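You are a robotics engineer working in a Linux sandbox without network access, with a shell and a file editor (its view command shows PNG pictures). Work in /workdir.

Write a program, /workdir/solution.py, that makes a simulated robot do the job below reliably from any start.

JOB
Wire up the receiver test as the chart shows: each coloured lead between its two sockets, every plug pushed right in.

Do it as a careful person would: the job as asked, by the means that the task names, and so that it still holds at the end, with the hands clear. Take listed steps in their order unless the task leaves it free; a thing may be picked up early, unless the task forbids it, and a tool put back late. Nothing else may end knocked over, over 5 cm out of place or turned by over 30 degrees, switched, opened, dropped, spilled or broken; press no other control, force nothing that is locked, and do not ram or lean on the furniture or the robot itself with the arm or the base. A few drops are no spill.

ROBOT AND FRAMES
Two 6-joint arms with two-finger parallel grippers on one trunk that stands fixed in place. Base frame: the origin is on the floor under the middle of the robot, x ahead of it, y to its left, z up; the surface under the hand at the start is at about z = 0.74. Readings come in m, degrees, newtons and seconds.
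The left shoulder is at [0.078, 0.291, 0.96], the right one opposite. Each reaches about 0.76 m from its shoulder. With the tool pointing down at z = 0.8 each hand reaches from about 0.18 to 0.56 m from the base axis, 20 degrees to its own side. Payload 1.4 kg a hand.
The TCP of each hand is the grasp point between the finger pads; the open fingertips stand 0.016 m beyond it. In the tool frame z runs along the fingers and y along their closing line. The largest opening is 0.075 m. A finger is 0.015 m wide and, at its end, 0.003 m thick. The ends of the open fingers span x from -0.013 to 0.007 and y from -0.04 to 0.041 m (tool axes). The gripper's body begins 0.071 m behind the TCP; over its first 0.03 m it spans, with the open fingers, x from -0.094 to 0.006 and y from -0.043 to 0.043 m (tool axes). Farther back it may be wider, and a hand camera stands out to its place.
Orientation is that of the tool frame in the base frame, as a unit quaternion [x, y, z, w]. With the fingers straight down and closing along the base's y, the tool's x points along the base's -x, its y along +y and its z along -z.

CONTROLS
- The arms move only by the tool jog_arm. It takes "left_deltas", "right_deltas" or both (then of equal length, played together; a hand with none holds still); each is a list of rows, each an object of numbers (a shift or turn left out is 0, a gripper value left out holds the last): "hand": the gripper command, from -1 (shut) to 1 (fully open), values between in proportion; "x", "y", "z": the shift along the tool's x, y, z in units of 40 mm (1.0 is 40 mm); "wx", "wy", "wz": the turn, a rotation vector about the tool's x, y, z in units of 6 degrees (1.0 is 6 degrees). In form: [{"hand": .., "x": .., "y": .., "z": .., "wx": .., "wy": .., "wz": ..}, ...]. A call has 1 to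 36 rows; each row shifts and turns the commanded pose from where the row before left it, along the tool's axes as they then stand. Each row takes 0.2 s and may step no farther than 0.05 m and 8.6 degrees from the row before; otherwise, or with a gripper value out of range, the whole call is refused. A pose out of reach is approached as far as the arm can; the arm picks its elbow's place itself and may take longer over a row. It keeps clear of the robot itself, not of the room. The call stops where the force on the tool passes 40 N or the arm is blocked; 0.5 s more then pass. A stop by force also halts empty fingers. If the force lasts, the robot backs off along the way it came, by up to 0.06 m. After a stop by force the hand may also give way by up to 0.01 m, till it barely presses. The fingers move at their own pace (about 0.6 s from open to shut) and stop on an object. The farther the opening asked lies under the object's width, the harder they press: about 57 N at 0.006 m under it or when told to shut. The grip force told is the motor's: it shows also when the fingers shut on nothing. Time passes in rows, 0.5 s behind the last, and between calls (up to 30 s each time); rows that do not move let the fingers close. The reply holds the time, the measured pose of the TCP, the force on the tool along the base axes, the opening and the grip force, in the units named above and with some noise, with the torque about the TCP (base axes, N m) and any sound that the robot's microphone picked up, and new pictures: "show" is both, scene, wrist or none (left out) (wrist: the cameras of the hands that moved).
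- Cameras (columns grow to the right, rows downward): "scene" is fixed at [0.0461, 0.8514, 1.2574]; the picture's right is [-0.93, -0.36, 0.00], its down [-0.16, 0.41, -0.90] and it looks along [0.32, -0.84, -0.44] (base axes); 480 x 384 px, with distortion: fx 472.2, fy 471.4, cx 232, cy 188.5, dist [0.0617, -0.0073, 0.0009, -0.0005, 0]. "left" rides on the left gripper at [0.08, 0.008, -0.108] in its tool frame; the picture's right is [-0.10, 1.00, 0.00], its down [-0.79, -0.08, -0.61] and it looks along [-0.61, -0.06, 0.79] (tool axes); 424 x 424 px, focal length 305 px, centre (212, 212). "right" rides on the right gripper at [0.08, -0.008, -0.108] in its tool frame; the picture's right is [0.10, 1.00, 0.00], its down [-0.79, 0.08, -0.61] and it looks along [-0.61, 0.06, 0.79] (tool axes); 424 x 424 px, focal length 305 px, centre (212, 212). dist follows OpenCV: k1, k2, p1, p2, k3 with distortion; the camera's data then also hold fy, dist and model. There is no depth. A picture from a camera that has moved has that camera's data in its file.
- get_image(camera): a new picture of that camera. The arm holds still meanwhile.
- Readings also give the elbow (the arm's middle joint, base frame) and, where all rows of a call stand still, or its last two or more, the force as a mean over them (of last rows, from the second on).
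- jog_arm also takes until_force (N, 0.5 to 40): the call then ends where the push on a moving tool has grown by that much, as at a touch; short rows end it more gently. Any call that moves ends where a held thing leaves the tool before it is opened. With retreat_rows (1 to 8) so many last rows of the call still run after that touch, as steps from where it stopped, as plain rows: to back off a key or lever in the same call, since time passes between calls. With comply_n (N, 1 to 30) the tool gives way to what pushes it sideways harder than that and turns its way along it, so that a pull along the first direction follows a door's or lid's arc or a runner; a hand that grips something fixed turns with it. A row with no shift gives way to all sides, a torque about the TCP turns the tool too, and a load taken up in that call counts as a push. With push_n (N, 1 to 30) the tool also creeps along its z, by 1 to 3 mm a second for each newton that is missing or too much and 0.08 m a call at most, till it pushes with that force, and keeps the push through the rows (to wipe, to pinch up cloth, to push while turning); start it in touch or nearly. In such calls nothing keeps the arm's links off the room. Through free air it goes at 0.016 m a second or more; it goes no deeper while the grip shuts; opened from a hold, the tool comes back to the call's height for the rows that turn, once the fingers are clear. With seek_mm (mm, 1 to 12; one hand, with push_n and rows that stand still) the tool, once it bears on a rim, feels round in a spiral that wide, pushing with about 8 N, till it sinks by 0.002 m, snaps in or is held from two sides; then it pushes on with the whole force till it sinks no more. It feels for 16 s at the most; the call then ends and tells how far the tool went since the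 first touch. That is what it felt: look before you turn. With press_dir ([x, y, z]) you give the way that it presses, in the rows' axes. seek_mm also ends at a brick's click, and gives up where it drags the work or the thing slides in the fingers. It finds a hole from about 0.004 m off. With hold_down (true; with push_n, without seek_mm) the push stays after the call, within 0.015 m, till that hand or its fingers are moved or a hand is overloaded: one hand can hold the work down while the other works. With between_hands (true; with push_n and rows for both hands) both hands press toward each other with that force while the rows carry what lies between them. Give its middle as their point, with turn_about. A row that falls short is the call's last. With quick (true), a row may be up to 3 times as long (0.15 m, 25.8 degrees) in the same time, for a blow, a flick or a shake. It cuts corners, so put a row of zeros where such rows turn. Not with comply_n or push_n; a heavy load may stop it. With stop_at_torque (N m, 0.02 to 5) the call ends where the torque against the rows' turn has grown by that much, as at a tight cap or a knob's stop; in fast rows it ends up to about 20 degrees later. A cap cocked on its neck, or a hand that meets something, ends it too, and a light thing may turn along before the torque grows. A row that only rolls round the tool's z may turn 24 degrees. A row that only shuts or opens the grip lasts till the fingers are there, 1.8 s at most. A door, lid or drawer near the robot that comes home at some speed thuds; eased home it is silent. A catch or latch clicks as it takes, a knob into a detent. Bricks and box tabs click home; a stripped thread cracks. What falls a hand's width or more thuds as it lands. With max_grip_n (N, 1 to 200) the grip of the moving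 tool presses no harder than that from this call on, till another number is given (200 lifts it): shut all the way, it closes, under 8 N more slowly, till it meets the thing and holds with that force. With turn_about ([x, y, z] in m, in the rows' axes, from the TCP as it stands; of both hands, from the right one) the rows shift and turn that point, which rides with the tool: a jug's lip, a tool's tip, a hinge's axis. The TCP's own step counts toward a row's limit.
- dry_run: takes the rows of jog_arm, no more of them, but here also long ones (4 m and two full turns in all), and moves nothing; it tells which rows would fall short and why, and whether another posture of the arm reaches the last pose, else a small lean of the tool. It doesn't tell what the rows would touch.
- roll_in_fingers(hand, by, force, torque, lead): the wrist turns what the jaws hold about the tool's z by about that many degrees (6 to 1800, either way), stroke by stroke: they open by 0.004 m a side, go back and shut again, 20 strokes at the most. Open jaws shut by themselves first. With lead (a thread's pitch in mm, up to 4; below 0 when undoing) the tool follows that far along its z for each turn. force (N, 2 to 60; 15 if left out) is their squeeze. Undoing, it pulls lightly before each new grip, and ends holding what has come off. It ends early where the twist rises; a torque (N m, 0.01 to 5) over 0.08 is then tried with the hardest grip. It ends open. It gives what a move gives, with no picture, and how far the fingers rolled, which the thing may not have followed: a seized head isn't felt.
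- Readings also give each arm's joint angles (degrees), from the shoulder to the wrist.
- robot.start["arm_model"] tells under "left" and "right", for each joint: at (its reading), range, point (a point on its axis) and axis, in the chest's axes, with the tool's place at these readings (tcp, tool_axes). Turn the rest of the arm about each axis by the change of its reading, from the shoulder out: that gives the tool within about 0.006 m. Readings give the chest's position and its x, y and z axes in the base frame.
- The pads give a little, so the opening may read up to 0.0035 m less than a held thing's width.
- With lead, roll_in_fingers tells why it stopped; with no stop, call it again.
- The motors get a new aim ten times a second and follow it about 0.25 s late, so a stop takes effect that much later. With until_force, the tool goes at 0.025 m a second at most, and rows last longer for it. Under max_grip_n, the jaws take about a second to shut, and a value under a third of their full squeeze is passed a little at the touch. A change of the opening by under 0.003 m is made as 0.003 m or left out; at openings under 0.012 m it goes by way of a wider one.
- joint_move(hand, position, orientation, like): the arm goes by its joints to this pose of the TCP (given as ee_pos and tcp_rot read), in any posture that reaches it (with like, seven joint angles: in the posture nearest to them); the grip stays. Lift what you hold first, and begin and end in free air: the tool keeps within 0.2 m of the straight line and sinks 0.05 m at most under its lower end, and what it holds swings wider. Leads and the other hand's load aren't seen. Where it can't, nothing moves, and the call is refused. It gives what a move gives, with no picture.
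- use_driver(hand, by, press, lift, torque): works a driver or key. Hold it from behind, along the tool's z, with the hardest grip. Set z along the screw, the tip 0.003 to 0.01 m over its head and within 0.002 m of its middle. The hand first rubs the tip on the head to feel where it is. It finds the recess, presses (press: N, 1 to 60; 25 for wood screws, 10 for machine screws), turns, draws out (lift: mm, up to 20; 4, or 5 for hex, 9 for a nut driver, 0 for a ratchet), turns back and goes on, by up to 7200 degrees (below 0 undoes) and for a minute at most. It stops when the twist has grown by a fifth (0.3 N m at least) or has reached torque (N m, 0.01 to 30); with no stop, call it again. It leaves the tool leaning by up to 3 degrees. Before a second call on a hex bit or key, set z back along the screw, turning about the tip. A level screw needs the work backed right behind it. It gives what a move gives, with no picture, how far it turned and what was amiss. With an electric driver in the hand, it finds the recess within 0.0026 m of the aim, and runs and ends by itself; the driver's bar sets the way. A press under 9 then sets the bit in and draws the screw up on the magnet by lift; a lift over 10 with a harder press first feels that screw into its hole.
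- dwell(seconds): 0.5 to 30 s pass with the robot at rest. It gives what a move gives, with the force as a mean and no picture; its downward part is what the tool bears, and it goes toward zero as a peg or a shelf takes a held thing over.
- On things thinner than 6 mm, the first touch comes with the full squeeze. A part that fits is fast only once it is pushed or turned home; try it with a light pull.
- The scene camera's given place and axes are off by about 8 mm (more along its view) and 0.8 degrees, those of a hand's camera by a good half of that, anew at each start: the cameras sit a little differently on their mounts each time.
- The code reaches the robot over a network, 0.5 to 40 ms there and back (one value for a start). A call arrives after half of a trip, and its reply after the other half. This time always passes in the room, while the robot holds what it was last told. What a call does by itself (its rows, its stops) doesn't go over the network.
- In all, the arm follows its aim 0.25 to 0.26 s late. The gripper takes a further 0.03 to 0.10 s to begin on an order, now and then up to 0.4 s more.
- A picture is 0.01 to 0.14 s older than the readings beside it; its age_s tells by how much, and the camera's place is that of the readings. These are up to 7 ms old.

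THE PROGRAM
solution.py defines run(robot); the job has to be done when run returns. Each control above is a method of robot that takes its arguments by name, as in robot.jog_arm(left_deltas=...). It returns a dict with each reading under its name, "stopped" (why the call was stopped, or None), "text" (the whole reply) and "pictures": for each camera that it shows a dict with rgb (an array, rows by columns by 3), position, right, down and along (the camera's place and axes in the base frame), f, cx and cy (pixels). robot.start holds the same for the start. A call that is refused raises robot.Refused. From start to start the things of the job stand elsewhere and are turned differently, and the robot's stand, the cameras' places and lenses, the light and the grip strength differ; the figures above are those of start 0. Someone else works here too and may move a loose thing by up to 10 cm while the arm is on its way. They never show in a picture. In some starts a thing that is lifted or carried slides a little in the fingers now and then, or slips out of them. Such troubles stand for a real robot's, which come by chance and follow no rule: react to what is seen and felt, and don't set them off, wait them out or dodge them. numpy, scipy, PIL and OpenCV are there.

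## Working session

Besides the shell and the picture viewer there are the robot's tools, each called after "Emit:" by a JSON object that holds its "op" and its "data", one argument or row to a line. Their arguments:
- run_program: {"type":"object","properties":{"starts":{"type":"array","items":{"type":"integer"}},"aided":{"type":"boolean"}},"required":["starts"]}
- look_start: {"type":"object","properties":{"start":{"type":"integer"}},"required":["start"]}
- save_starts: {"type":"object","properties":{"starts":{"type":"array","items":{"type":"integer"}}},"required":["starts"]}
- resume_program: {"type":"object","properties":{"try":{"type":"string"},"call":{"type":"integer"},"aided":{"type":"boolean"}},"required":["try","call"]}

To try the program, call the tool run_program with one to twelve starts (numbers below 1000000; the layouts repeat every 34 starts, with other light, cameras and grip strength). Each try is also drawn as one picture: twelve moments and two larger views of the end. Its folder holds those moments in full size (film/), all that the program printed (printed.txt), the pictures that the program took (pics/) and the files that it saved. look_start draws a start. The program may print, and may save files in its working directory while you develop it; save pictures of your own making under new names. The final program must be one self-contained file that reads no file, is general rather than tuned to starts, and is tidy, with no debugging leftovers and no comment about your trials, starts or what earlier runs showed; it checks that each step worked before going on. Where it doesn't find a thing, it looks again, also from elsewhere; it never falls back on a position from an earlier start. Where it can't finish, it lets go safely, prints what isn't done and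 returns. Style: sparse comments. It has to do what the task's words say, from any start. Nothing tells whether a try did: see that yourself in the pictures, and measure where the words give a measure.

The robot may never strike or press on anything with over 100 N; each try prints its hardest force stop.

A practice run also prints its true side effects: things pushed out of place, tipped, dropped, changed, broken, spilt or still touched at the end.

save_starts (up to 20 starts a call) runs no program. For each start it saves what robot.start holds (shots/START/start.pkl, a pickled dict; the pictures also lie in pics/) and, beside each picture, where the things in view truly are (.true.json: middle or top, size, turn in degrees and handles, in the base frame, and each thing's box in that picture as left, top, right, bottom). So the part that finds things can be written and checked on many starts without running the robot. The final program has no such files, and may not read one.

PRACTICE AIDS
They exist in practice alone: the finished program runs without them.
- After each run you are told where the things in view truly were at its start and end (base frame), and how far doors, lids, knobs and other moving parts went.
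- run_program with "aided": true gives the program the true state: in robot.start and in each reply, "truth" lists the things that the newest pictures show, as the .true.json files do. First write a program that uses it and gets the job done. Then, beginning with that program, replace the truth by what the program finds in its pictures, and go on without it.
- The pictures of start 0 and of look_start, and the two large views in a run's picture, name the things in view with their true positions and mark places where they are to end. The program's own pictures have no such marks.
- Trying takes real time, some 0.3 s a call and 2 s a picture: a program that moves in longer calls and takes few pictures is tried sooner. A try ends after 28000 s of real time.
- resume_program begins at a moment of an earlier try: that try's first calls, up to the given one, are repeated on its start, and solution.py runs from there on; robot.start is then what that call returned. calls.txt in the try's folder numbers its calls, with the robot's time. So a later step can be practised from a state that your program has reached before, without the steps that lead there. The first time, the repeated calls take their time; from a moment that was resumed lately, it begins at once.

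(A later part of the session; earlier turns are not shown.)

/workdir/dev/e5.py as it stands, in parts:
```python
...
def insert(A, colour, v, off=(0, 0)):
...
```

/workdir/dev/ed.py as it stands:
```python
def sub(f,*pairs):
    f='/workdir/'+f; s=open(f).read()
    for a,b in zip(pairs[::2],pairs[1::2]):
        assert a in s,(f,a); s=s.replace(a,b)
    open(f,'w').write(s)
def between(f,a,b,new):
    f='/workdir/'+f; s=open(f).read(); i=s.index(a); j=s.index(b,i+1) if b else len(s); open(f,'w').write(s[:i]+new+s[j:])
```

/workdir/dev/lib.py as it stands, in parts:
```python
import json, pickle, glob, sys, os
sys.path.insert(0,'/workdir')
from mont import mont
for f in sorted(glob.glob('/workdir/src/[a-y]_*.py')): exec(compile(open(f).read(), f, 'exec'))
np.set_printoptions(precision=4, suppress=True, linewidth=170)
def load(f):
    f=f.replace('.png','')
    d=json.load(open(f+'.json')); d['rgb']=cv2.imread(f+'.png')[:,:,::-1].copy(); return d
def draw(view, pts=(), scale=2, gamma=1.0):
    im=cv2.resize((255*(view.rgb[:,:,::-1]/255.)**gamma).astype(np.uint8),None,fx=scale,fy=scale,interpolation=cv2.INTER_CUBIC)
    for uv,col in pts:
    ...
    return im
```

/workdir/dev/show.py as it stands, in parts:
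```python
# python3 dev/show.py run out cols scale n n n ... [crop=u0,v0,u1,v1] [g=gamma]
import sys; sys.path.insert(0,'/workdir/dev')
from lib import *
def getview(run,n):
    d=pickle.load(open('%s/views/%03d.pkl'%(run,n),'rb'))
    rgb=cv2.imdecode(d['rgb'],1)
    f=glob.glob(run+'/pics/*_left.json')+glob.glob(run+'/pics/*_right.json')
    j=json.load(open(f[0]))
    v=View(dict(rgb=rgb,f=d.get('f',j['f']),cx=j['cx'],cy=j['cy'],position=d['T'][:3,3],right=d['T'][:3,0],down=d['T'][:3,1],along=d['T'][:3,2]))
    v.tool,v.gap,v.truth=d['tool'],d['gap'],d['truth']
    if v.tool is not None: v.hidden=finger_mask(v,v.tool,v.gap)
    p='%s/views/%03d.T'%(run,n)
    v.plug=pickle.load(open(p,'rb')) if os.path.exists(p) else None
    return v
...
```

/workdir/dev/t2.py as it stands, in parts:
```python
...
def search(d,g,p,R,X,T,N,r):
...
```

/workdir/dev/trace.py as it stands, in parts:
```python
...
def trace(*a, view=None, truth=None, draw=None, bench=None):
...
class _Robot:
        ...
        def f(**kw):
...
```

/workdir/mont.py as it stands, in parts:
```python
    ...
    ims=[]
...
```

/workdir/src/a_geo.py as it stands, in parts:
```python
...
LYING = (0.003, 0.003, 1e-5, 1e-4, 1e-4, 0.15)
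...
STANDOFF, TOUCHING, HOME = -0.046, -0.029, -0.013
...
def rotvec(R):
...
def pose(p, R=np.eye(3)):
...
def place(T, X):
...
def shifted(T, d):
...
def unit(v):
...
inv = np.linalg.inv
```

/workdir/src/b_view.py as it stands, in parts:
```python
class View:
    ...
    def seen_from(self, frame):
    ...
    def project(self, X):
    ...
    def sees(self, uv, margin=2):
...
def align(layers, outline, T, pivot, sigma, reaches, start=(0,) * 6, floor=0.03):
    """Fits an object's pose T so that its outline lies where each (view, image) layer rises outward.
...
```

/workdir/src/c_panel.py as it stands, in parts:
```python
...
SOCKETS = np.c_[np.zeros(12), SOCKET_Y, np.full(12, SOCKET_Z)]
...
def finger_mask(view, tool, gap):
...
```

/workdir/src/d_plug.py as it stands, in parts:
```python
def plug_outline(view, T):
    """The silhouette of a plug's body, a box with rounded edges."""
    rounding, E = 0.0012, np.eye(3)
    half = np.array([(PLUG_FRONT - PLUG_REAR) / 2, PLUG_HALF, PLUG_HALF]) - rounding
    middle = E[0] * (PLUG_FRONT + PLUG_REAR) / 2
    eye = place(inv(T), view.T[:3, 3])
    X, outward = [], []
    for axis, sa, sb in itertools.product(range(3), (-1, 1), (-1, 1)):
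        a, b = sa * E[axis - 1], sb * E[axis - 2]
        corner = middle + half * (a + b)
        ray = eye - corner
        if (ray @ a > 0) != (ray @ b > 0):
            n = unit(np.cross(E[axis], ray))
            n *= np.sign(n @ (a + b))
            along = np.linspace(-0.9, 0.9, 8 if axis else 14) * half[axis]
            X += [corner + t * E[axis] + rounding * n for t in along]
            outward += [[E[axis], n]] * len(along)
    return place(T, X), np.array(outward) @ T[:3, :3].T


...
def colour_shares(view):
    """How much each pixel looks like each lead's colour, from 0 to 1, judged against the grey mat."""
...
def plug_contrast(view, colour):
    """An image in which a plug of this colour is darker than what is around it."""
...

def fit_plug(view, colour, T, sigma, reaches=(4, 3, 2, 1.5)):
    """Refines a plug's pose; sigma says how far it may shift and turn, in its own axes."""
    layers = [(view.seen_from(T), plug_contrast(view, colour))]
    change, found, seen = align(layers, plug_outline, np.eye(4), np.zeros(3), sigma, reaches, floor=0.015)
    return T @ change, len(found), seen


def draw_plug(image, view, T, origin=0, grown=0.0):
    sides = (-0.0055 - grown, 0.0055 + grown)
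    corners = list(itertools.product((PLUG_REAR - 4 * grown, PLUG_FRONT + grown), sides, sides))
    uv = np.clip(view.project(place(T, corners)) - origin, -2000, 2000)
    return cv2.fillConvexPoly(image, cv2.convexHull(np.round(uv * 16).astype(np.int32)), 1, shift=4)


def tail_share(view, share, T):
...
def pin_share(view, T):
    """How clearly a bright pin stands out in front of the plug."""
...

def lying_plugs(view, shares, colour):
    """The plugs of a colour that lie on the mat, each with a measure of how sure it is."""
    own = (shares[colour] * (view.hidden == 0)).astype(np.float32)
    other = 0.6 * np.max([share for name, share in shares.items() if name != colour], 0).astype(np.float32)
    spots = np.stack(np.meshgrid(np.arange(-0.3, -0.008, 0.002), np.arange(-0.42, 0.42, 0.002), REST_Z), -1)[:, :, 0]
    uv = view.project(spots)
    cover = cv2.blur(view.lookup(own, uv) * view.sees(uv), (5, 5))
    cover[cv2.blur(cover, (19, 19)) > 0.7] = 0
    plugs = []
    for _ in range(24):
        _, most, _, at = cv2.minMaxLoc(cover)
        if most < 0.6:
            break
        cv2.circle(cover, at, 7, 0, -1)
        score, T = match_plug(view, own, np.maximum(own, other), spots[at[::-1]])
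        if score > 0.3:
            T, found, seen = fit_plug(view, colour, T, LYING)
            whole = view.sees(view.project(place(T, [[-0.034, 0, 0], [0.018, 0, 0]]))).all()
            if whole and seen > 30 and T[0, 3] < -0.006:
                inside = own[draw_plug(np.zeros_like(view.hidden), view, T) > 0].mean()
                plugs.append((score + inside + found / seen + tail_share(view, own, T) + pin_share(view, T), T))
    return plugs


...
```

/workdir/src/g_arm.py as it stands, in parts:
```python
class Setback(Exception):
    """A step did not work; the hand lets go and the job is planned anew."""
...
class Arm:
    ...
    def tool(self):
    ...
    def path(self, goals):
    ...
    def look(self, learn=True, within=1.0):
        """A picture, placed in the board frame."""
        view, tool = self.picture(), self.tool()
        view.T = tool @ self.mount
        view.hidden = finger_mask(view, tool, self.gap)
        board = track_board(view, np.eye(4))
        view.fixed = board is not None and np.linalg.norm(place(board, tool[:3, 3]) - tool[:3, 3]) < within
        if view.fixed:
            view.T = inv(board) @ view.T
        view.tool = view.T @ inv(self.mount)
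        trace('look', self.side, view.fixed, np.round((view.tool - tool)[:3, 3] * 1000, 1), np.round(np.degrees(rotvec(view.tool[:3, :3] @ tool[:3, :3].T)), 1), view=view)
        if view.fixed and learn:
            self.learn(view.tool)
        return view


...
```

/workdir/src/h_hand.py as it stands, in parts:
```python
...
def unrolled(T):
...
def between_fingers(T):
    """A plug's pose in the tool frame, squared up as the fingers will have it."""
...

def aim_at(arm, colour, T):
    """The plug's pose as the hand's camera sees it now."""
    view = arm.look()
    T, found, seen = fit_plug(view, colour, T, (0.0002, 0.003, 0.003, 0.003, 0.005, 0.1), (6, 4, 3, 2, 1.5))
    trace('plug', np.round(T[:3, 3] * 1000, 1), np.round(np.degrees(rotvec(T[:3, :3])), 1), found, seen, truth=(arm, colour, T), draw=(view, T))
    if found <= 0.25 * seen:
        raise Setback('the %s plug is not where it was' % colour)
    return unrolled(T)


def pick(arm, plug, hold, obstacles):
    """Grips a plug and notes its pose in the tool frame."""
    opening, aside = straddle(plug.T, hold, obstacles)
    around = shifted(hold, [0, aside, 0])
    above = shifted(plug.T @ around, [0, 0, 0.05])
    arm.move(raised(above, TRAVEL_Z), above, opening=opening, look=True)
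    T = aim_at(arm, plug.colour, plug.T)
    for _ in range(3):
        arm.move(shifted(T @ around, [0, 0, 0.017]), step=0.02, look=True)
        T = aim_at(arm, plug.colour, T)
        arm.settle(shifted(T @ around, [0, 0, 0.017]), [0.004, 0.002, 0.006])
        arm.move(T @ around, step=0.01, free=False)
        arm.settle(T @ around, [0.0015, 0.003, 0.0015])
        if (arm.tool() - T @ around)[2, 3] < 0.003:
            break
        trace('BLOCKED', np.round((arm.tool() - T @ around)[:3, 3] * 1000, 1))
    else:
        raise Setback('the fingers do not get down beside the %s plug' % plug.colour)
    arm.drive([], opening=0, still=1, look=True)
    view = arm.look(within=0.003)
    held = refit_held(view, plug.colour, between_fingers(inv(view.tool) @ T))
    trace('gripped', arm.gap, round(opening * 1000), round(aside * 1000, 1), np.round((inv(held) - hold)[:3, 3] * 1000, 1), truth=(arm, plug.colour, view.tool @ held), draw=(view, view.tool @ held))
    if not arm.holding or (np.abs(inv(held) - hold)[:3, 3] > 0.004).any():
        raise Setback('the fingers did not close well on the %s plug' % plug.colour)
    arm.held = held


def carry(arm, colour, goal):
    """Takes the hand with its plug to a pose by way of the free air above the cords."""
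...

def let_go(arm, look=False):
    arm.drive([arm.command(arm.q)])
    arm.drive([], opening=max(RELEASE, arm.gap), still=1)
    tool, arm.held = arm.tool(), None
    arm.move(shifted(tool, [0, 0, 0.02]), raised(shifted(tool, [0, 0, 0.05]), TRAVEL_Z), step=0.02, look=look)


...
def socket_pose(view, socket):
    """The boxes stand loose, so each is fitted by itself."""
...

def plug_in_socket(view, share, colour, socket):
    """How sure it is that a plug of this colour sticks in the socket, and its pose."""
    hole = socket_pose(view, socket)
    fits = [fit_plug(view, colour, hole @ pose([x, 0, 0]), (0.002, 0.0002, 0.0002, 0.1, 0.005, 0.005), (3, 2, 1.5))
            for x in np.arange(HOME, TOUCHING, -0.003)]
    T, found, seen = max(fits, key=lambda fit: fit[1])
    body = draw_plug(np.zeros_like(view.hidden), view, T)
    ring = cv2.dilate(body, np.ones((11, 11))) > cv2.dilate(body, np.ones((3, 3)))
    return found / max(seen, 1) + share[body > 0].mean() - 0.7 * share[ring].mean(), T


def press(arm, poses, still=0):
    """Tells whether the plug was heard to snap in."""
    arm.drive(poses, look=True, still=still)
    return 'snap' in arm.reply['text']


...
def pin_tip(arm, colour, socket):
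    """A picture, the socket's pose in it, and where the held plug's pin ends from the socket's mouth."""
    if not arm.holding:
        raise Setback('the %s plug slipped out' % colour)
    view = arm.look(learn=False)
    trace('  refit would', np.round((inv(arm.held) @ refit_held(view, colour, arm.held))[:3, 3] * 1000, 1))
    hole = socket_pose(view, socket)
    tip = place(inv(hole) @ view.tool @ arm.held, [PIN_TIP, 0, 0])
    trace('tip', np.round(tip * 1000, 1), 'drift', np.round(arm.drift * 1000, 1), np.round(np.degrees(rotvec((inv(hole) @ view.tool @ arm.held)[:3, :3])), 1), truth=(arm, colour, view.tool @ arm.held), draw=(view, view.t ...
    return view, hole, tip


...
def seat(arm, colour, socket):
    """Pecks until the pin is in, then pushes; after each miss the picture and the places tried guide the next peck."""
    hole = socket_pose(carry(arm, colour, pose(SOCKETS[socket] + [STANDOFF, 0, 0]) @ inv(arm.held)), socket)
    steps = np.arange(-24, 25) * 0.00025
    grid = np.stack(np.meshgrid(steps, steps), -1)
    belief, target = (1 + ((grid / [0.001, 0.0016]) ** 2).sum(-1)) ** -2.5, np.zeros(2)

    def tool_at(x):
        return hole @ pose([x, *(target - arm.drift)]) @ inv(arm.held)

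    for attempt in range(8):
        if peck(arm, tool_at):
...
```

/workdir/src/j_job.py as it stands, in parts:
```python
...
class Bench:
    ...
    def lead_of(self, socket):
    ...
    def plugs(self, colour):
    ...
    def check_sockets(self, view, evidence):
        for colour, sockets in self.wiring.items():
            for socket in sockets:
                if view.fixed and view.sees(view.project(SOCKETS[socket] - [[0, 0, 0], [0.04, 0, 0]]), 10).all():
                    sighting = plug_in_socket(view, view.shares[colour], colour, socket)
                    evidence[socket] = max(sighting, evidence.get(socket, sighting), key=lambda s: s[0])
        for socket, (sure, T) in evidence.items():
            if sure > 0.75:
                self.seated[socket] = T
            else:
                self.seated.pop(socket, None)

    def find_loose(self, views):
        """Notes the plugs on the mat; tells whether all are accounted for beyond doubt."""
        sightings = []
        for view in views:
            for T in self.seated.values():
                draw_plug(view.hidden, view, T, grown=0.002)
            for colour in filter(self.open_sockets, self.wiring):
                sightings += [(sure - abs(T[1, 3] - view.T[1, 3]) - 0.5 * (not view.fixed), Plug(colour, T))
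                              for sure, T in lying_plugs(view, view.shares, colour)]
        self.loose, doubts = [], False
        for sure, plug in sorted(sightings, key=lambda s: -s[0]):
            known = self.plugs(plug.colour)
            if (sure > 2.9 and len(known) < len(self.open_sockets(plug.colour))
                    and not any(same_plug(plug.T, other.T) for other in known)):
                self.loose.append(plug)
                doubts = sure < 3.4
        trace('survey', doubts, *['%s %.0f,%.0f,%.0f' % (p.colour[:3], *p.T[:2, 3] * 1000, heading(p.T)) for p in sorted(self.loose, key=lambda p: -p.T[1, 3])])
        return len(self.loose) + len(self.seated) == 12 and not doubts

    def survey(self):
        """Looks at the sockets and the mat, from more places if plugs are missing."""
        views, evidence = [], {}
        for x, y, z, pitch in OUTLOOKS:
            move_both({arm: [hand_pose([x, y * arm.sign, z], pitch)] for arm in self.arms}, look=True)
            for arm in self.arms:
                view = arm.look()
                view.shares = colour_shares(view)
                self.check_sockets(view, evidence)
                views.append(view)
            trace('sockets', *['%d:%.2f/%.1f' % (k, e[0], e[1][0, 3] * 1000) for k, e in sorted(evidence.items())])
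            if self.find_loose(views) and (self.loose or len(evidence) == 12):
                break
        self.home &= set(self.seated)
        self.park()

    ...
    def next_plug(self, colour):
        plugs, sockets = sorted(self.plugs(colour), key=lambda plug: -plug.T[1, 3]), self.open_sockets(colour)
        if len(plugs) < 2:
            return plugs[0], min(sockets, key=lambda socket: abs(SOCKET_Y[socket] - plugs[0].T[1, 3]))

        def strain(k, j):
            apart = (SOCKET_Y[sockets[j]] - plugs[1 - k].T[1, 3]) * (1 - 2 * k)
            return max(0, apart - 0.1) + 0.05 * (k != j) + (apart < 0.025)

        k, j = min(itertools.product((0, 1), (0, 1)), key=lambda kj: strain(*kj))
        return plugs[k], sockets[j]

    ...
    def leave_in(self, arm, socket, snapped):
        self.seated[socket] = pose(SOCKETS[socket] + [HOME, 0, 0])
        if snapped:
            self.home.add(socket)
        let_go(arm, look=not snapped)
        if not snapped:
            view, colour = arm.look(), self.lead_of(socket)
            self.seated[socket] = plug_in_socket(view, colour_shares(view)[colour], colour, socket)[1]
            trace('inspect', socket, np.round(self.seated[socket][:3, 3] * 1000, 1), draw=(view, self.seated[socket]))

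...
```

View /workdir/v/a.png

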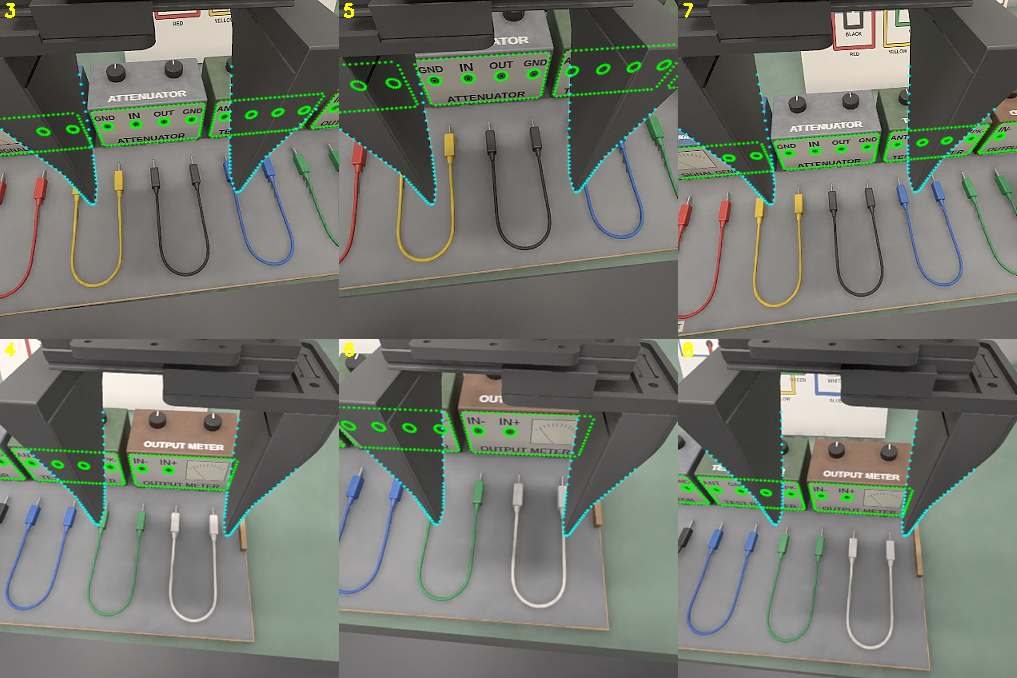

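```bash
cd /workdir; cat > dev/t29.py <<'E'
import sys; sys.path.insert(0,'dev')
from show import *
for run in sorted(glob.glob('runs/027_*')):
    S=pickle.load(open(run+'/state01.pkl','rb')); B=S['B']
    for n in range(3,9):
        v=getview(run,n); w=v.seen_from(inv(B)); y=w.T[1,3]
        xs=np.arange(0.12,0.21,0.0005); out=[]
        for Z in (0.83,):
            uv=w.project(np.stack(np.meshgrid(xs,y+np.linspace(-.05,.05,21),Z),-1)[:,:,0])
            seen=w.sees(uv).all(0)
            prof=np.stack([map_coordinates(v.log[...,c],[uv[...,1],uv[...,0]],order=1,mode='nearest') for c in range(3)],-1)
            g=np.linalg.norm(np.median(prof[:,3:]-prof[:,:-3],0),axis=-1)*seen[3:]*seen[:-3]
            pk=[i for i in range(1,len(g)-1) if g[i]>0.05 and g[i]>=g[max(0,i-3):i+4].max()]
            print(run[5:],n,np.round(w.T[:3,3]*1000),'from %.0f'%(xs[seen].min()*1000),*['%.1f:%.2f'%(xs[i]*1000+.75,g[i]) for i in pk])
E
python3 dev/t29.py
```

```text
027_start1 3 [ 159.  160. 1079.] from 144 165.8:0.29 184.8:0.38 186.8:0.34 203.3:0.09 208.3:0.87
027_start1 4 [ 154. -166. 1096.] from 136 166.8:0.06 183.8:0.26 186.3:0.32 198.8:0.10 203.3:0.60
027_start1 5 [ 174.  160. 1038.] from 138 164.3:0.30 188.3:0.46 190.3:0.54 205.8:0.11
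027_start1 6 [ 173. -169. 1053.] from 132 166.3:0.42 191.3:0.42 201.3:0.13 207.3:0.46
027_start1 7 [ 165.  162. 1110.] from 161 164.8:0.14 187.3:0.38 189.3:0.42 205.3:0.09
027_start1 8 [ 158. -167. 1123.] from 156 165.8:0.08 185.8:0.21 188.3:0.36 199.8:0.10 205.8:0.51
027_start68 3 [ 166.  169. 1081.] from 153 165.3:0.10 173.8:0.59 191.8:0.05
027_start68 4 [ 169. -172. 1083.] from 152 165.8:0.14 173.3:0.55
027_start68 5 [ 176.  168. 1033.] from 144 162.8:0.30 166.3:0.52 176.3:0.59
027_start68 6 [ 191. -172. 1036.] from 155 161.3:0.54 168.8:0.72 179.3:0.48
027_start68 7 [ 175.  169. 1111.] from 167 175.8:0.59
027_start68 8 [ 182. -174. 1105.] from 175 176.3:0.53
027_start72 3 [ 157.  160. 1069.] from 144 168.3:1.02
027_start72 4 [ 167. -171. 1090.] from 148 165.8:0.16 174.3:0.53
027_start72 5 [ 170.  162. 1030.] from 134 165.8:0.53 171.3:0.68
027_start72 6 [ 187. -172. 1044.] from 149 162.3:0.41 168.3:0.76 179.3:0.48
027_start72 7 [ 164.  161. 1102.] from 159 166.3:0.09 170.3:0.75
027_start72 8 [ 178. -173. 1113.] from 171 176.8:0.53
027_start79 3 [ 170.  174. 1092.] from 155 164.8:0.19 169.8:0.62
027_start79 4 [ 162. -168. 1088.] from 145 172.3:0.43
027_start79 5 [ 191.  173. 1046.] from 154 162.3:0.37 168.8:0.52 175.3:0.58
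027_start79 6 [ 184. -169. 1043.] from 147 162.8:0.42 167.8:0.57 177.3:0.34
027_start79 7 [ 180.  174. 1116.] from 175 175.3:0.09
027_start79 8 [ 175. -170. 1110.] from 168 175.8:0.43
```

```bash
cd /workdir; cat runs/026_*/log.txt | python3 -c "
import sys,re,numpy as np
L=sys.stdin.read().split('\n'); R=[]
for a,b in zip(L,L[1:]):
    m=re.search(r' move .* off \[(.*?)\] None',a)
    if m and ('lag' in b or 'RESYNC' in b): R.append(np.linalg.norm([float(x) for x in m[1].split()]))
print(len(R),np.round(np.percentile(R,[50,90,99]),1),np.round(sorted(R)[-8:],1))"
sed -n '/ STEP 12$/,/ STEP 13$/p' runs/026_start72/log.txt | grep -v -e ' dry ' -e ' lag ' -e both -e settle | cut -c1-190 | tr -s ' ' | head -40
```

```text
592 [1.9 4.1 6.8] [ 6.5  6.8  6.8  7.1  8.3  8.7 12.  31.1]
 176 245.1 STEP 12
 178 245.1 SEAT black [-44. 114.] -7 1 left
 179 246.7 move left [-61. 118. 71.] off [-1.6 -1. 0.3] None
 179 246.7 look left True [-3.9 0.6 2.2] [-0.1 1. -0.3] #84
 179 246.7 plug [-43.8 114.4 6.7] [ 0. 0. -6.9] 55 60 | true-est [ 1.8 -0.6 0.3] 90
 180 247.7 move left [-61. 118. 37.] off [-1.2 -0.2 -0.1] None
 180 247.7 look left True [0.5 0.5 0.9] [-0. 0.1 0.3] #85
 180 247.7 plug [-43.8 114.4 6.6] [-0. 0. -6.9] 49 60 | true-est [ 1.8 -0.7 0.4] 90
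 181 248.7 move left [-61. 118. 20.] off [-1.3 0.1 -1.4] None
 183 250.3 look left True [ 0.5 -0.8 0.8] [-0.1 -0.2 -0.2] #86
 183 250.3 refit [7, 12, 5] 15
 183 250.3 gripped 0.0106 25 1.5 [0.2 0. 1.7] | true-est [1.8 0.3 2.5] 90
 184 252.6 move left [-63. 192. 67.] off [-2. -0.1 -2.6] None
 184 252.6 look left True [ 1.9 -0.5 0.6] [-0.1 -0.1 -0. ] #87
 184 252.6 refit [8, 12, 4] 18
 184 252.6 held [-0. 0. -2.9] [0. 0. 0.] | true-est [ 0.1 -0.6 5. ] 90
 185 255.0 look left True [-3.5 -0.4 -2.5] [-0.1 0.3 -0.3] #88
 185 255.0 refit [9, 9, 4] 25
 185 255.0 refit would [-0. 0. -0.4]
 185 255.0 tip [-2.3 -1.8 -3.5] drift [ 0.6 -1.7] [-0.2 0.8 -0.7] | true-est [1.3 0.1 6.1] 89
 186 257.8 look left True [-3. -0.5 -2.3] [ 0. 0.3 -0.2] #89
 186 257.8 refit [11, 8, 9] 23
 186 257.8 refit would [0. 0. 0.4]
 186 257.8 tip [-0.7 0.2 1.2] drift [-0.9 -5. ] [-0.1 0.6 -0.1] | true-est [-0.2 0.3 6.5] 89
 187 260.6 look left True [-3.3 -0.4 -2.4] [-0. 0.3 -0.2] #90
 187 260.6 refit [11, 9, 9] 23
 187 260.6 refit would [0. 0. 0.3]
 187 260.6 tip [-0.2 -1.3 0.4] drift [-0.9 -4.5] [-0.3 0.8 -0.4] | true-est [-0.7 -0.3 6.2] 89
 188 263.5 look left True [-3.3 -0.3 -2.6] [-0. 0.2 -0.3] #91
 188 263.5 refit [11, 10, 7] 23
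 188 263.5 refit would [0. 0. 0.3]
 188 263.5 tip [-0.1 0.3 -0. ] drift [-1.5 -4.1] [-0.2 0.6 -0.5] | true-est [-0.9 -0. 6.7] 89
 189 266.3 look left True [-3.4 -0.3 -2.5] [-0.1 0.1 -0.2] #92
 189 266.3 refit [10, 10, 8] 24
 189 266.3 refit would [0. 0. 0.3]
 189 266.3 tip [-0.2 0.4 -2. ] drift [-1.5 -3.8] [-0.2 0.6 -0.5] | true-est [-0.9 0.1 6.6] 89
 190 269.1 look left True [-3.8 -0.2 -2.6] [-0.1 0.2 -0.1] #93
 190 269.1 refit [9, 11, 9] 24
 190 269.1 refit would [-0. 0. -2.7]
 190 269.1 tip [ 0. -0.6 0.5] drift [-1.3 -4.1] [-0.4 0.3 -0.6] | true-est [-0.2 0. 6.3] 90
```

```bash
cd /workdir; python3 dev/show.py 026_start72 a.png 3 2.6 86 87 90 crop=150,90,280,260 g=0.55; python3 dev/show.py 026_start72 b.png 3 2.6 86 87 90 crop=150,90,280,260 g=0.55 bare=1; python3 -c "
import cv2,numpy as np
cv2.imwrite('v/a.png',np.vstack([cv2.imread('v/a.png'),cv2.imread('v/b.png')]))"
```

```text
(no output)
```

View /workdir/v/a.png

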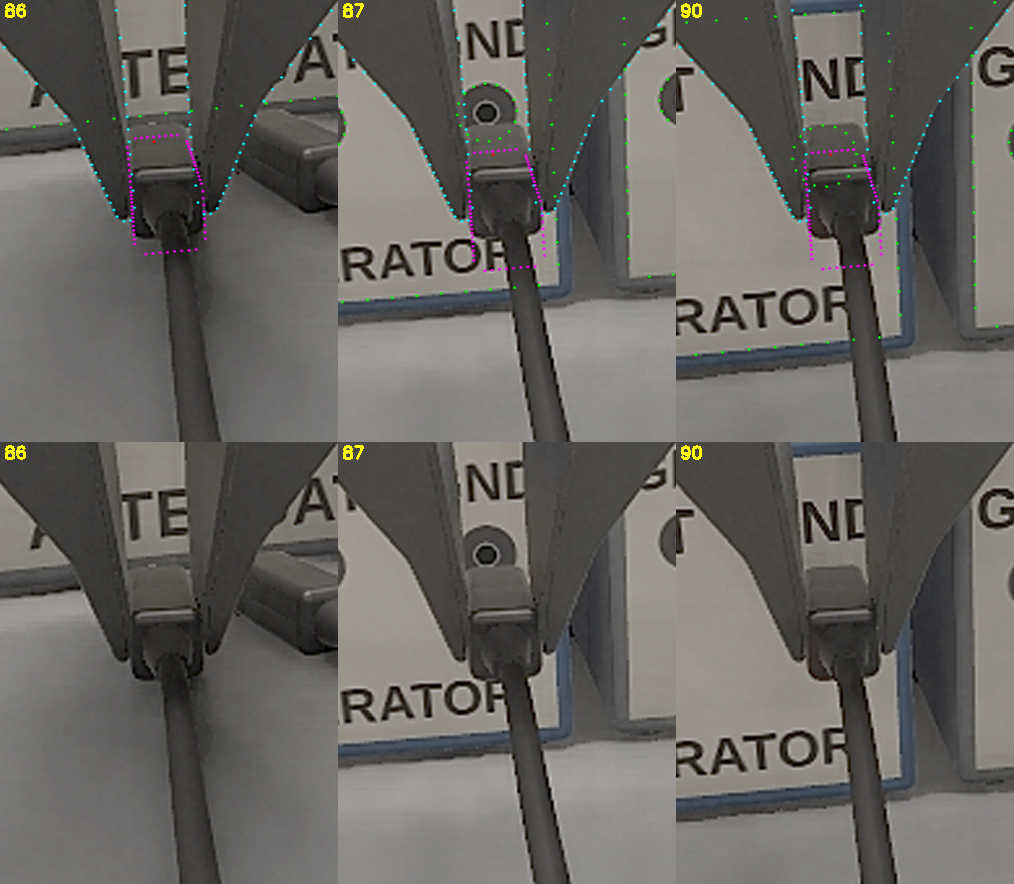

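```bash
cd /workdir; sed -n '/ STEP 15$/,/ STEP 16$/p' runs/026_start87/log.txt | grep -v -e ' dry ' -e ' lag ' -e both -e settle | cut -c1-170 | tr -s ' ' | head -24; grep -h ' held ' runs/02[126]_*/log.txt | python3 -c "
import sys,re,numpy as np
R=np.array([[float(x) for x in re.search(r'true-est \[(.*?)\]',l)[1].split()] for l in sys.stdin if 'true-est' in l])
R=R[np.abs(R).max(1)<25]
print(len(R)); print(np.round(np.percentile(R,[0,1,5,50,95,99,100],axis=0),1).T)"
```

```text
 227 355.9 STEP 15
 229 355.9 SEAT blue [ -51. -112.] 7 11 right
 230 358.2 move right [ -68. -117. 71.] off [-1. 1.9 0. ] None
 230 358.2 look right True [-3.5 -0.9 0.8] [-0.1 0.7 0. ] #128
 230 358.2 plug [ -51.4 -112. 8.5] [0. 0. 7.4] 23 60 | true-est [10.6 1.9 -1.5] 90
 231 359.2 move right [ -68. -117. 39.] off [-0.4 1.4 -0.3] None
 231 359.2 look right True [-0. 2. 0.2] [ 0. 0. -0.1] #129
 231 359.2 plug [ -51.4 -112.3 9.4] [0. 0. 8.2] 27 60 | true-est [10.6 2.2 -2.4] 90
 233 361.1 move right [ -68. -118. 23.] off [-0.8 1.9 1. ] None
 235 362.7 look right True [-0.7 0.6 0. ] [-0. -0. 0.] #130
 235 362.7 refit [7, 4, 0] 16
 235 362.7 gripped 0.0107 22 -2.8 [-0.2 0. -1.4] | true-est [10.4 0.8 -2.9] 90
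 236 365.2 move right [ -63. -232. 64.] off [-1.8 1.6 -1.2] None
 236 365.2 look right True [ 1.7 -1.5 1.1] [ 0.2 -0.1 0.6] #131
 236 365.2 refit [7, 3, 3] 17
 236 365.2 held [0. 0. 0.] [0. 0. 0.] | true-est [ 9.8 0.6 -2.9] 90
 237 367.6 look right True [-2. 0.2 -1.3] [-0.1 0.3 0. ] #132
 237 367.6 refit [9, 1, 0] 16
 237 367.6 refit would [0. 0. 0.1]
 237 367.6 tip [2.2 0.5 3.1] drift [ 3.1 -2.2] [0.1 0.2 0.5] | true-est [ 9.6 0.4 -2.2] 90
 237 367.6 push 22 0.9
 238 370.4 STOPPED stopped in row 12 (right hand): the arm was blocked; the commanded pose is now the measured one
 238 370.4 TEXT heard: snap
 241 373.4 move right [ -35. -231. 120.] off [ 4.5 1. -1.3] None
344
[[-2.1 -1.6 -1.   0.6  2.9  4.2  9.8]
 [-1.3 -1.3 -0.9  0.1  1.1  1.7  3.6]
 [-2.9 -1.6 -0.5  0.6  1.7  4.3  9.8]]
```

```bash
cd /workdir; grep survey runs/026_start87/log.txt | sed -n '20,26p' | cut -c1-200;  python3 dev/show.py 026_start87 a.png 3 1.6 127 128 130 crop=110,20,320,260
```

```text
 166  254.5 survey True red -64,304,-0 red -64,246,0 blu -62,-91,-11 blu -51,-112,7 whi -64,-246,-1 whi -64,-304,0
 167  256.5 survey False red -64,304,-0 red -64,246,0 blu -62,-91,-11 blu -43,-111,7 whi -64,-246,-1 whi -64,-304,-1
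 182  282.2 survey False red -64,304,-0 red -64,246,0 blu -62,-91,-12 blu -51,-112,6 whi -58,-294,-47
 196  305.3 survey True red -64,304,-0 red -64,246,0 blu -62,-91,-12 blu -52,-112,7
 197  307.2 survey False red -64,304,0 red -64,246,0 blu -62,-91,-12 blu -43,-111,7
 211  329.0 survey True red -61,302,21 blu -62,-91,-11 blu -52,-112,7
 212  330.8 survey False red -62,302,19 blu -62,-91,-11 blu -44,-111,8
```

View /workdir/v/a.png

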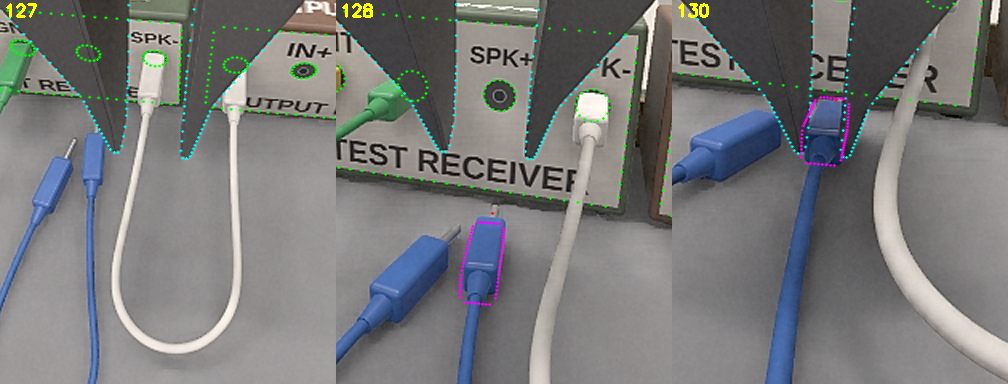

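```bash
cd /workdir; cat dev/lib.py | head -20; cat > dev/t30.py <<'E'
# collect plug views with truth -> /tmp/plugviews.pkl
import sys,re; sys.path.insert(0,'dev')
from show import *
out=[]
for run in sorted(sum([glob.glob('runs/'+g) for g in sys.argv[1:]],[])):
    if 'start38' in run: continue
    first=True
    for l in open(run+'/log.txt'):
        w=l.split()
        if len(w)<3: continue
        if w[2] in('SHIFT','SEAT'): colour=w[3]; k=0; lay=w[2]=='SHIFT'
        if w[2]=='AGAIN': colour=None
        if w[2]=='look': n=int(w[-1][1:]); fx=w[4]=='True'
        m=re.search(r'true-est \[(.*?)\]',l)
        if m and colour and w[2] in('plug','gripped','held','tip'):
            d=np.array([float(x) for x in m[1].split()])/1000
            kind=w[2]
            if kind=='plug': kind='plug%d'%min(k,1); k+=1
            if kind=='held' and lay: kind='lay'
            if np.abs(d).max()<0.02: out.append((run,n,colour,kind,fx,d))
pickle.dump(out,open('/tmp/plugviews.pkl','wb')); print(len(out))
E
python3 dev/t30.py '021_*' '022_*' '026_*'
cat > dev/t31.py <<'E'
import sys,time; sys.path.insert(0,'dev')
from show import *
import lib; lib.trace=lambda *a,**k:None
D=[d for d in pickle.load(open('/tmp/plugviews.pkl','rb')) if d[3] in('gripped','held') and d[4]]
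D=[d for i,d in enumerate(D) if d[2] in('black','white') or i%4==0]
R=[]
for run,n,colour,kind,fx,d in D:
    v=getview(run,n); T0=shifted(v.plug,d); share=colour_shares(v)[colour]; ray=unit(T0[:3,3]-v.T[:3,3]); up=unit(np.cross(ray,T0[:3,1]))
    fits=[]
    for z in np.arange(-8,8.1,2)/1000:
        T,found,seen=fit_plug(v,colour,T0@pose([0,0,z]),(0.0002,0.0002,0.002,0.001,0.006,0.001),(3,2,1.5))
        body=draw_plug(np.zeros_like(v.hidden),v,T); ring=cv2.dilate(body,np.ones((11,11)))>cv2.dilate(body,np.ones((3,3)))
        vis=v.hidden==0
        fits.append(((T[:3,3]-T0[:3,3])@up*1000,found,seen,share[body>0].mean(),share[ring].mean(),share[ring&vis].mean()))
    R.append((run,n,colour,kind,np.array(fits)))
pickle.dump(R,open('/tmp/held.pkl','wb'))
E
time python3 dev/t31.py
cat > dev/t32.py <<'E'
import pickle,numpy as np
R=pickle.load(open('/tmp/held.pkl','rb'))
sc={'found':lambda f:f[:,1],'frac':lambda f:f[:,1]/f[:,2],'fill':lambda f:f[:,3]-f[:,5],'mix':lambda f:f[:,1]/f[:,2]+f[:,3]-.7*f[:,4],'mixvis':lambda f:f[:,1]/f[:,2]+f[:,3]-.7*f[:,5],'mix2':lambda f:f[:,1]/f[:,2]+2*(f[:,3]-f[:,5]),'mix4':lambda f:f[:,1]/f[:,2]+4*(f[:,3]-f[:,5])}
for name,s in sc.items():
    o=[]
    for c in('black','white',None):
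        for k in('gripped','held'):
            e=np.array([f[s(f).argmax(),0] for _,_,col,kind,f in R if (col==c if c else col not in('black','white')) and kind==k]); e=e-np.median(e)
            o.append('%s/%s %d/%d'%(c and c[0],k[0],(abs(e)>1.8).sum(),len(e)))
    print(name.ljust(8),*o,sep='  ')
E
python3 dev/t32.py
```

```text
import json, pickle, glob, sys, os
sys.path.insert(0,'/workdir')
from mont import mont
for f in sorted(glob.glob('/workdir/src/[a-y]_*.py')): exec(compile(open(f).read(), f, 'exec'))
np.set_printoptions(precision=4, suppress=True, linewidth=170)
def load(f):
    f=f.replace('.png','')
    d=json.load(open(f+'.json')); d['rgb']=cv2.imread(f+'.png')[:,:,::-1].copy(); return d
def draw(view, pts=(), scale=2, gamma=1.0):
    im=cv2.resize((255*(view.rgb[:,:,::-1]/255.)**gamma).astype(np.uint8),None,fx=scale,fy=scale,interpolation=cv2.INTER_CUBIC)
    for uv,col in pts:
        for u,v in np.reshape(uv,(-1,2)):
            if abs(u)<2000 and abs(v)<2000: cv2.circle(im,(int((u+.5)*scale*16-8),int((v+.5)*scale*16-8)),12,col,-1,cv2.LINE_AA,4)
    return im
1749
found     b/g 67/89  b/h 25/49  w/g 0/2  w/h 0/1  None/g 13/52  None/h 19/45
frac      b/g 34/89  b/h 5/49  w/g 0/2  w/h 0/1  None/g 9/52  None/h 3/45
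fill      b/g 71/89  b/h 9/49  w/g 2/2  w/h 0/1  None/g 10/52  None/h 1/45
mix       b/g 31/89  b/h 3/49  w/g 0/2  w/h 0/1  None/g 4/52  None/h 1/45
mixvis    b/g 32/89  b/h 1/49  w/g 0/2  w/h 0/1  None/g 4/52  None/h 1/45
mix2      b/g 44/89  b/h 2/49  w/g 0/2  w/h 0/1  None/g 3/52  None/h 2/45
mix4      b/g 62/89  b/h 3/49  w/g 0/2  w/h 0/1  None/g 4/52  None/h 2/45
real	0m29.199s
user	0m27.647s
sys	0m1.642s
```

```bash
cd /workdir; cat >> dev/t32.py <<'E'
s=sc['mix']
for run,n,col,kind,f in R:
    if kind=='held':
        k=s(f).argmax(); t=np.abs(f[:,0]).argmin()
        if abs(f[k,0])>1.9: print(run,n,col,np.round(f[k],2),'| near',np.round(f[t],2))
for c in('black','white','red','blue','green','yellow'):
    e=np.array([f[s(f).argmax(),0] for _,_,col,kind,f in R if col==c and kind=='held']); sc_=np.array([s(f).max() for _,_,col,kind,f in R if col==c and kind=='held'])
    print(c,np.round(np.percentile(e,[0,10,50,90,100]),1),np.round(np.percentile(sc_,[0,10,50,90,100]),2))
D=pickle.load(open('/tmp/plugviews.pkl','rb'))
for kind in('plug0','plug1','gripped'):
  for c in('black',None):
    e=np.array([d[2]+0.3*d[0] for _,_,col,k,fx,d in D if k==kind and (col=='black')==(c=='black')])*1000
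    print(kind,c,len(e),np.round(np.percentile(e,[0,2,10,50,90,98,100]),1))
E
python3 dev/t32.py | tail -n +8
```

```text
runs/022_start34 145 black [-2.04 12.   19.    0.97  0.74  0.49] | near [-1.0e-02  0.0e+00  1.5e+01  9.5e-01  8.3e-01  6.5e-01]
runs/022_start34 211 red [-1.96  8.   18.    0.74  0.12  0.19] | near [-1.0e-02  3.0e+00  1.6e+01  7.0e-01  1.4e-01  2.8e-01]
runs/022_start41 108 black [-8.14 17.   35.    0.75  0.61  0.41] | near [-0.56  6.   17.    0.92  0.72  0.45]
runs/022_start45 172 black [ 1.91  5.   19.    0.94  0.74  0.6 ] | near [-0.36  3.   24.    0.95  0.65  0.44]
runs/022_start59 134 black [-2.53 12.   19.    0.97  0.62  0.29] | near [ 0.52  4.   15.    0.95  0.71  0.43]
runs/026_start68 93 black [-2.06 11.   17.    0.96  0.68  0.34] | near [-0.15  3.   16.    0.94  0.77  0.52]
runs/026_start68 127 red [-2.41  6.   17.    0.78  0.12  0.19] | near [-0.46  4.   15.    0.73  0.15  0.34]
runs/026_start72 102 black [-1.93 10.   20.    0.96  0.74  0.53] | near [ 0.26  3.   15.    0.97  0.8   0.63]
runs/026_start93 77 black [-1.96  9.   29.    0.93  0.65  0.41] | near [-0.2   8.   25.    0.95  0.72  0.52]
black [-8.1 -1.9 -1.2 -0.1  1.9] [0.68 0.83 1.09 1.24 1.31]
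white [0.1 0.1 0.1 0.1 0.1] [0.56 0.56 0.56 0.56 0.56]
red [-2.4 -1.9 -1.2 -0.3  0.2] [0.94 1.01 1.14 1.29 1.35]
blue [-1.5 -1.4 -1.1 -0.3 -0.1] [0.89 1.   1.19 1.29 1.31]
green [-1.1 -0.9  0.   1.   1. ] [0.72 0.8  1.2  1.38 1.46]
yellow [-0.8 -0.4 -0.   1.   1.3] [0.91 1.17 1.21 1.26 1.42]
plug0 black 90 [0.2 0.3 0.4 0.8 1.3 2.  2.2]
plug0 None 246 [0.  0.2 0.4 0.9 1.8 2.1 2.5]
plug1 black 90 [0.3 0.3 0.5 0.9 1.6 1.9 2.1]
plug1 None 254 [0.  0.3 0.5 1.  2.  2.5 3.4]
gripped black 90 [-0.1  0.1  0.4  0.8  2.   3.3  4.1]
gripped None 243 [-1.2 -0.8 -0.2  0.6  1.7  2.4  3.3]
```

```bash
cd /workdir; cat > /tmp/e.py <<'E'
import sys; sys.path.insert(0,'/workdir/dev')
from ed import *
between('src/d_plug.py','def fit_plug','def draw_plug','''class Fit(namedtuple('Fit', 'T edges inside around')):
    """A plug's pose, the share of its outline that lies on edges, and the share of its colour in and around it."""

    @property
    def sure(self):
        return self.edges + self.inside - 0.7 * self.around


def fit_plug(view, colour, T, sigma, reaches, starts=((0, 0, 0),), wariness=20):
    """Refines a plug's pose from several starts; sigma says how far it may shift and turn, in its own axes."""
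    fits, contrast, share = [], plug_contrast(view, colour), view.shares[colour]
    for start in starts:
        guess = T @ pose(start)
        change, found, seen = align([(view.seen_from(guess), contrast)], plug_outline, np.eye(4), np.zeros(3),
                                    sigma, reaches, floor=0.015)
        body = draw_plug(np.zeros_like(view.hidden), view, guess @ change)
        ring = cv2.dilate(body, np.ones((11, 11))) - cv2.dilate(body, np.ones((3, 3)))
        fits.append(Fit(guess @ change, len(found) / max(seen, 12), cv2.mean(share, body)[0], cv2.mean(share, ring)[0]))
    return max(fits, key=lambda fit: fit.sure - wariness * np.linalg.norm((fit.T - T)[:3, 3]))


def along(axis, *millimetres):
    return np.outer(millimetres, np.eye(3)['xyz'.index(axis)]) / 1000


''')
sub('src/d_plug.py','along = np.linspace(-0.9, 0.9, 8 if axis else 14) * half[axis]','ts = np.linspace(-0.9, 0.9, 8 if axis else 14) * half[axis]','for t in along]','for t in ts]','* len(along)','* len(ts)',
'def lying_plugs(view, shares, colour):','def lying_plugs(view, colour):','(shares[colour] * (view','(view.shares[colour] * (view','in shares.items() if name','in view.shares.items() if name')
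between('src/d_plug.py','            T, found, seen = fit_plug(view, colour, T, LYING)','    return plugs','''            T, edges, inside, _ = fit_plug(view, colour, T, LYING, (4, 3, 2, 1.5), along('x', 0, 9, -9), 10)
            whole = view.sees(view.project(place(T, [[x, 0, 0] for x in (-0.034, -0.015, 0, 0.018)]))).all()
            if whole and T[0, 3] < -0.006:
                plugs.append((score + inside + edges + tail_share(view, own, T) + pin_share(view, T), T))
''')
between('src/h_hand.py','def aim_at','def pick','''def aim_at(arm, colour, T, *shifts):
    """The plug's pose as the hand's camera sees it now."""
    view = arm.look()
    fit = fit_plug(view, colour, T, (0.0002, 0.003, 0.003, 0.003, 0.005, 0.1), (6, 4, 3, 2, 1.5), along('x', 0, *shifts))
    trace('plug', np.round(fit.T[:3, 3] * 1000, 1), np.round(np.degrees(rotvec(fit.T[:3, :3])), 1), np.round(fit[1:], 2), np.round((inv(T) @ fit.T)[:3, 3] * 1000, 1), truth=(arm, colour, fit.T), draw=(view, fit.T))
    if fit.edges < 0.25 or fit.inside < 0.3:
        raise Setback('the %s plug is not where it was' % colour)
    return unrolled(fit.T)


''')
sub('src/h_hand.py','T = aim_at(arm, plug.colour, plug.T)','T = aim_at(arm, plug.colour, plug.T, -10, -5, 5, 10)',
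'held = refit_held(view, plug.colour, between_fingers(inv(view.tool) @ T))','held = between_fingers(inv(view.tool) @ T)')
between('src/h_hand.py','    view = arm.look()\n    before','def let_go','''    return arm.look()


def refit_held(view, colour, held):
    """Where the plug sits in the fingers now."""
    fit = fit_plug(view, colour, view.tool @ held, (0.0002, 0.0002, 0.002, 0.001, 0.006, 0.001), (3, 2, 1.5),
                   along('z', 0, -2, 2, -4, 4, -6, 6), 30)
    trace('held', np.round((inv(view.tool @ held) @ fit.T)[:3, 3] * 1000, 1), np.round(fit[1:], 2), truth=(None, colour, fit.T), draw=(view, fit.T))
    return between_fingers(inv(view.tool) @ fit.T)


''')
between('src/h_hand.py','def plug_in_socket','def press','''def plug_in_socket(view, colour, socket):
    return fit_plug(view, colour, socket_pose(view, socket) @ pose([HOME, 0, 0]),
                    (0.002, 0.0002, 0.0002, 0.1, 0.005, 0.005), (3, 2, 1.5), along('x', *range(0, -16, -3)), 0)


''')
sub('src/h_hand.py',"""    trace('  refit would', np.round((inv(arm.held) @ refit_held(view, colour, arm.held))[:3, 3] * 1000, 1))
""",'',"""    hole = socket_pose(carry(arm, colour, pose(SOCKETS[socket] + [STANDOFF, 0, 0]) @ inv(arm.held)), socket)
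""","""    view = carry(arm, colour, pose(SOCKETS[socket] + [STANDOFF, 0, 0]) @ inv(arm.held))
    hole, arm.held = socket_pose(view, socket), refit_held(view, colour, arm.held)
""")
sub('src/g_arm.py',"""        view.tool = view.T @ inv(self.mount)
""","""        view.tool, view.shares = view.T @ inv(self.mount), colour_shares(view)
""")
sub('src/j_job.py',"""                    sighting = plug_in_socket(view, view.shares[colour], colour, socket)
                    evidence[socket] = max(sighting, evidence.get(socket, sighting), key=lambda s: s[0])
        for socket, (sure, T) in evidence.items():
            if sure > 0.75:
                self.seated[socket] = T
""","""                    fit = plug_in_socket(view, colour, socket)
                    evidence[socket] = max(fit, evidence.get(socket, fit), key=lambda fit: fit.sure)
        for socket, fit in evidence.items():
            if fit.sure > 0.75:
                self.seated[socket] = fit.T
""",'lying_plugs(view, view.shares, colour)','lying_plugs(view, colour)',"                view.shares = colour_shares(view)\n",'','(k, e[0], e[1][0, 3] * 1000)','(k, e.sure, e.T[0, 3] * 1000)',
"""            view, colour = arm.look(), self.lead_of(socket)
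            self.seated[socket] = plug_in_socket(view, colour_shares(view)[colour], colour, socket)[1]
""","""            view = arm.look()
            self.seated[socket] = plug_in_socket(view, self.lead_of(socket), socket).T
""")
sub('dev/show.py',"if v.tool is not None: v.hidden=finger_mask(v,v.tool,v.gap)","if v.tool is not None: v.hidden=finger_mask(v,v.tool,v.gap); v.shares=colour_shares(v)")
E
python3 /tmp/e.py; cat > dev/t33.py <<'E'
# refit_held from perturbed guesses vs pose with which the insertion worked
import sys,re,collections; sys.path.insert(0,'dev')
from show import *
import lib; lib.trace=lambda *a,**k:None
R=collections.defaultdict(list); rng=np.random.default_rng(0)
for run in sorted(sum([glob.glob('runs/'+g) for g in sys.argv[1:]],[])):
    if 'start38' in run: continue
    for st in open(run+'/log.txt').read().split(' STEP '):
        m=re.search(r' SEAT (\w+)',st); h=re.search(r'look \w+ True.*#(\d+)\n(.* refit.*\n)?.* held ',st)
        if m and h and 'snap' in st and st.count(' tip ')<=2:
            v=getview(run,int(h[1])); c=m[1]
            for z in (0,rng.choice([-1,1])*rng.uniform(.002,.005)):
                T=v.tool@refit_held(v,c,inv(v.tool)@v.plug@pose([0,0,z])); e=(inv(v.plug)@T)[2,3]*1000
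                R[c,z!=0].append(e)
                if abs(e)>1.5: print(run,h[1],c,round(z*1000,1),round(e,1))
for k in sorted(R): print(k,len(R[k]),np.round(np.percentile(R[k],[0,5,50,95,100]),1))
E
time python3 dev/t33.py '026_*' '022_*'
```

```text
runs/022_start56 127 black 0 2.8
runs/026_start70 63 black 0 2.3
runs/026_start70 63 black 3.2 2.5
runs/026_start87 98 white 4.1 9.3
('black', False) 31 [-0.1 -0.1 -0.   1.2  2.8]
('black', np.True_) 31 [-0.1 -0.   0.   0.6  2.5]
('blue', False) 28 [-0.1 -0.1  0.   0.1  0.2]
('blue', np.True_) 28 [-1.1 -0.2  0.   0.3  1. ]
('green', False) 29 [-0.2 -0.1  0.   0.2  0.6]
('green', np.True_) 29 [-0.2 -0.1  0.   0.3  0.6]
('red', False) 22 [-1.2 -0.2 -0.   0.1  1. ]
('red', np.True_) 22 [-1.2 -0.4 -0.   0.7  1. ]
('white', False) 29 [-0.1 -0.1 -0.   0.   0.1]
('white', np.True_) 29 [-0.3 -0.1 -0.   0.1  9.3]
('yellow', False) 32 [-1.1 -0.2  0.   0.9  1.1]
('yellow', np.True_) 32 [-1.  -0.2  0.   1.   1.3]
real	0m16.857s
user	0m16.649s
sys	0m0.335s
```

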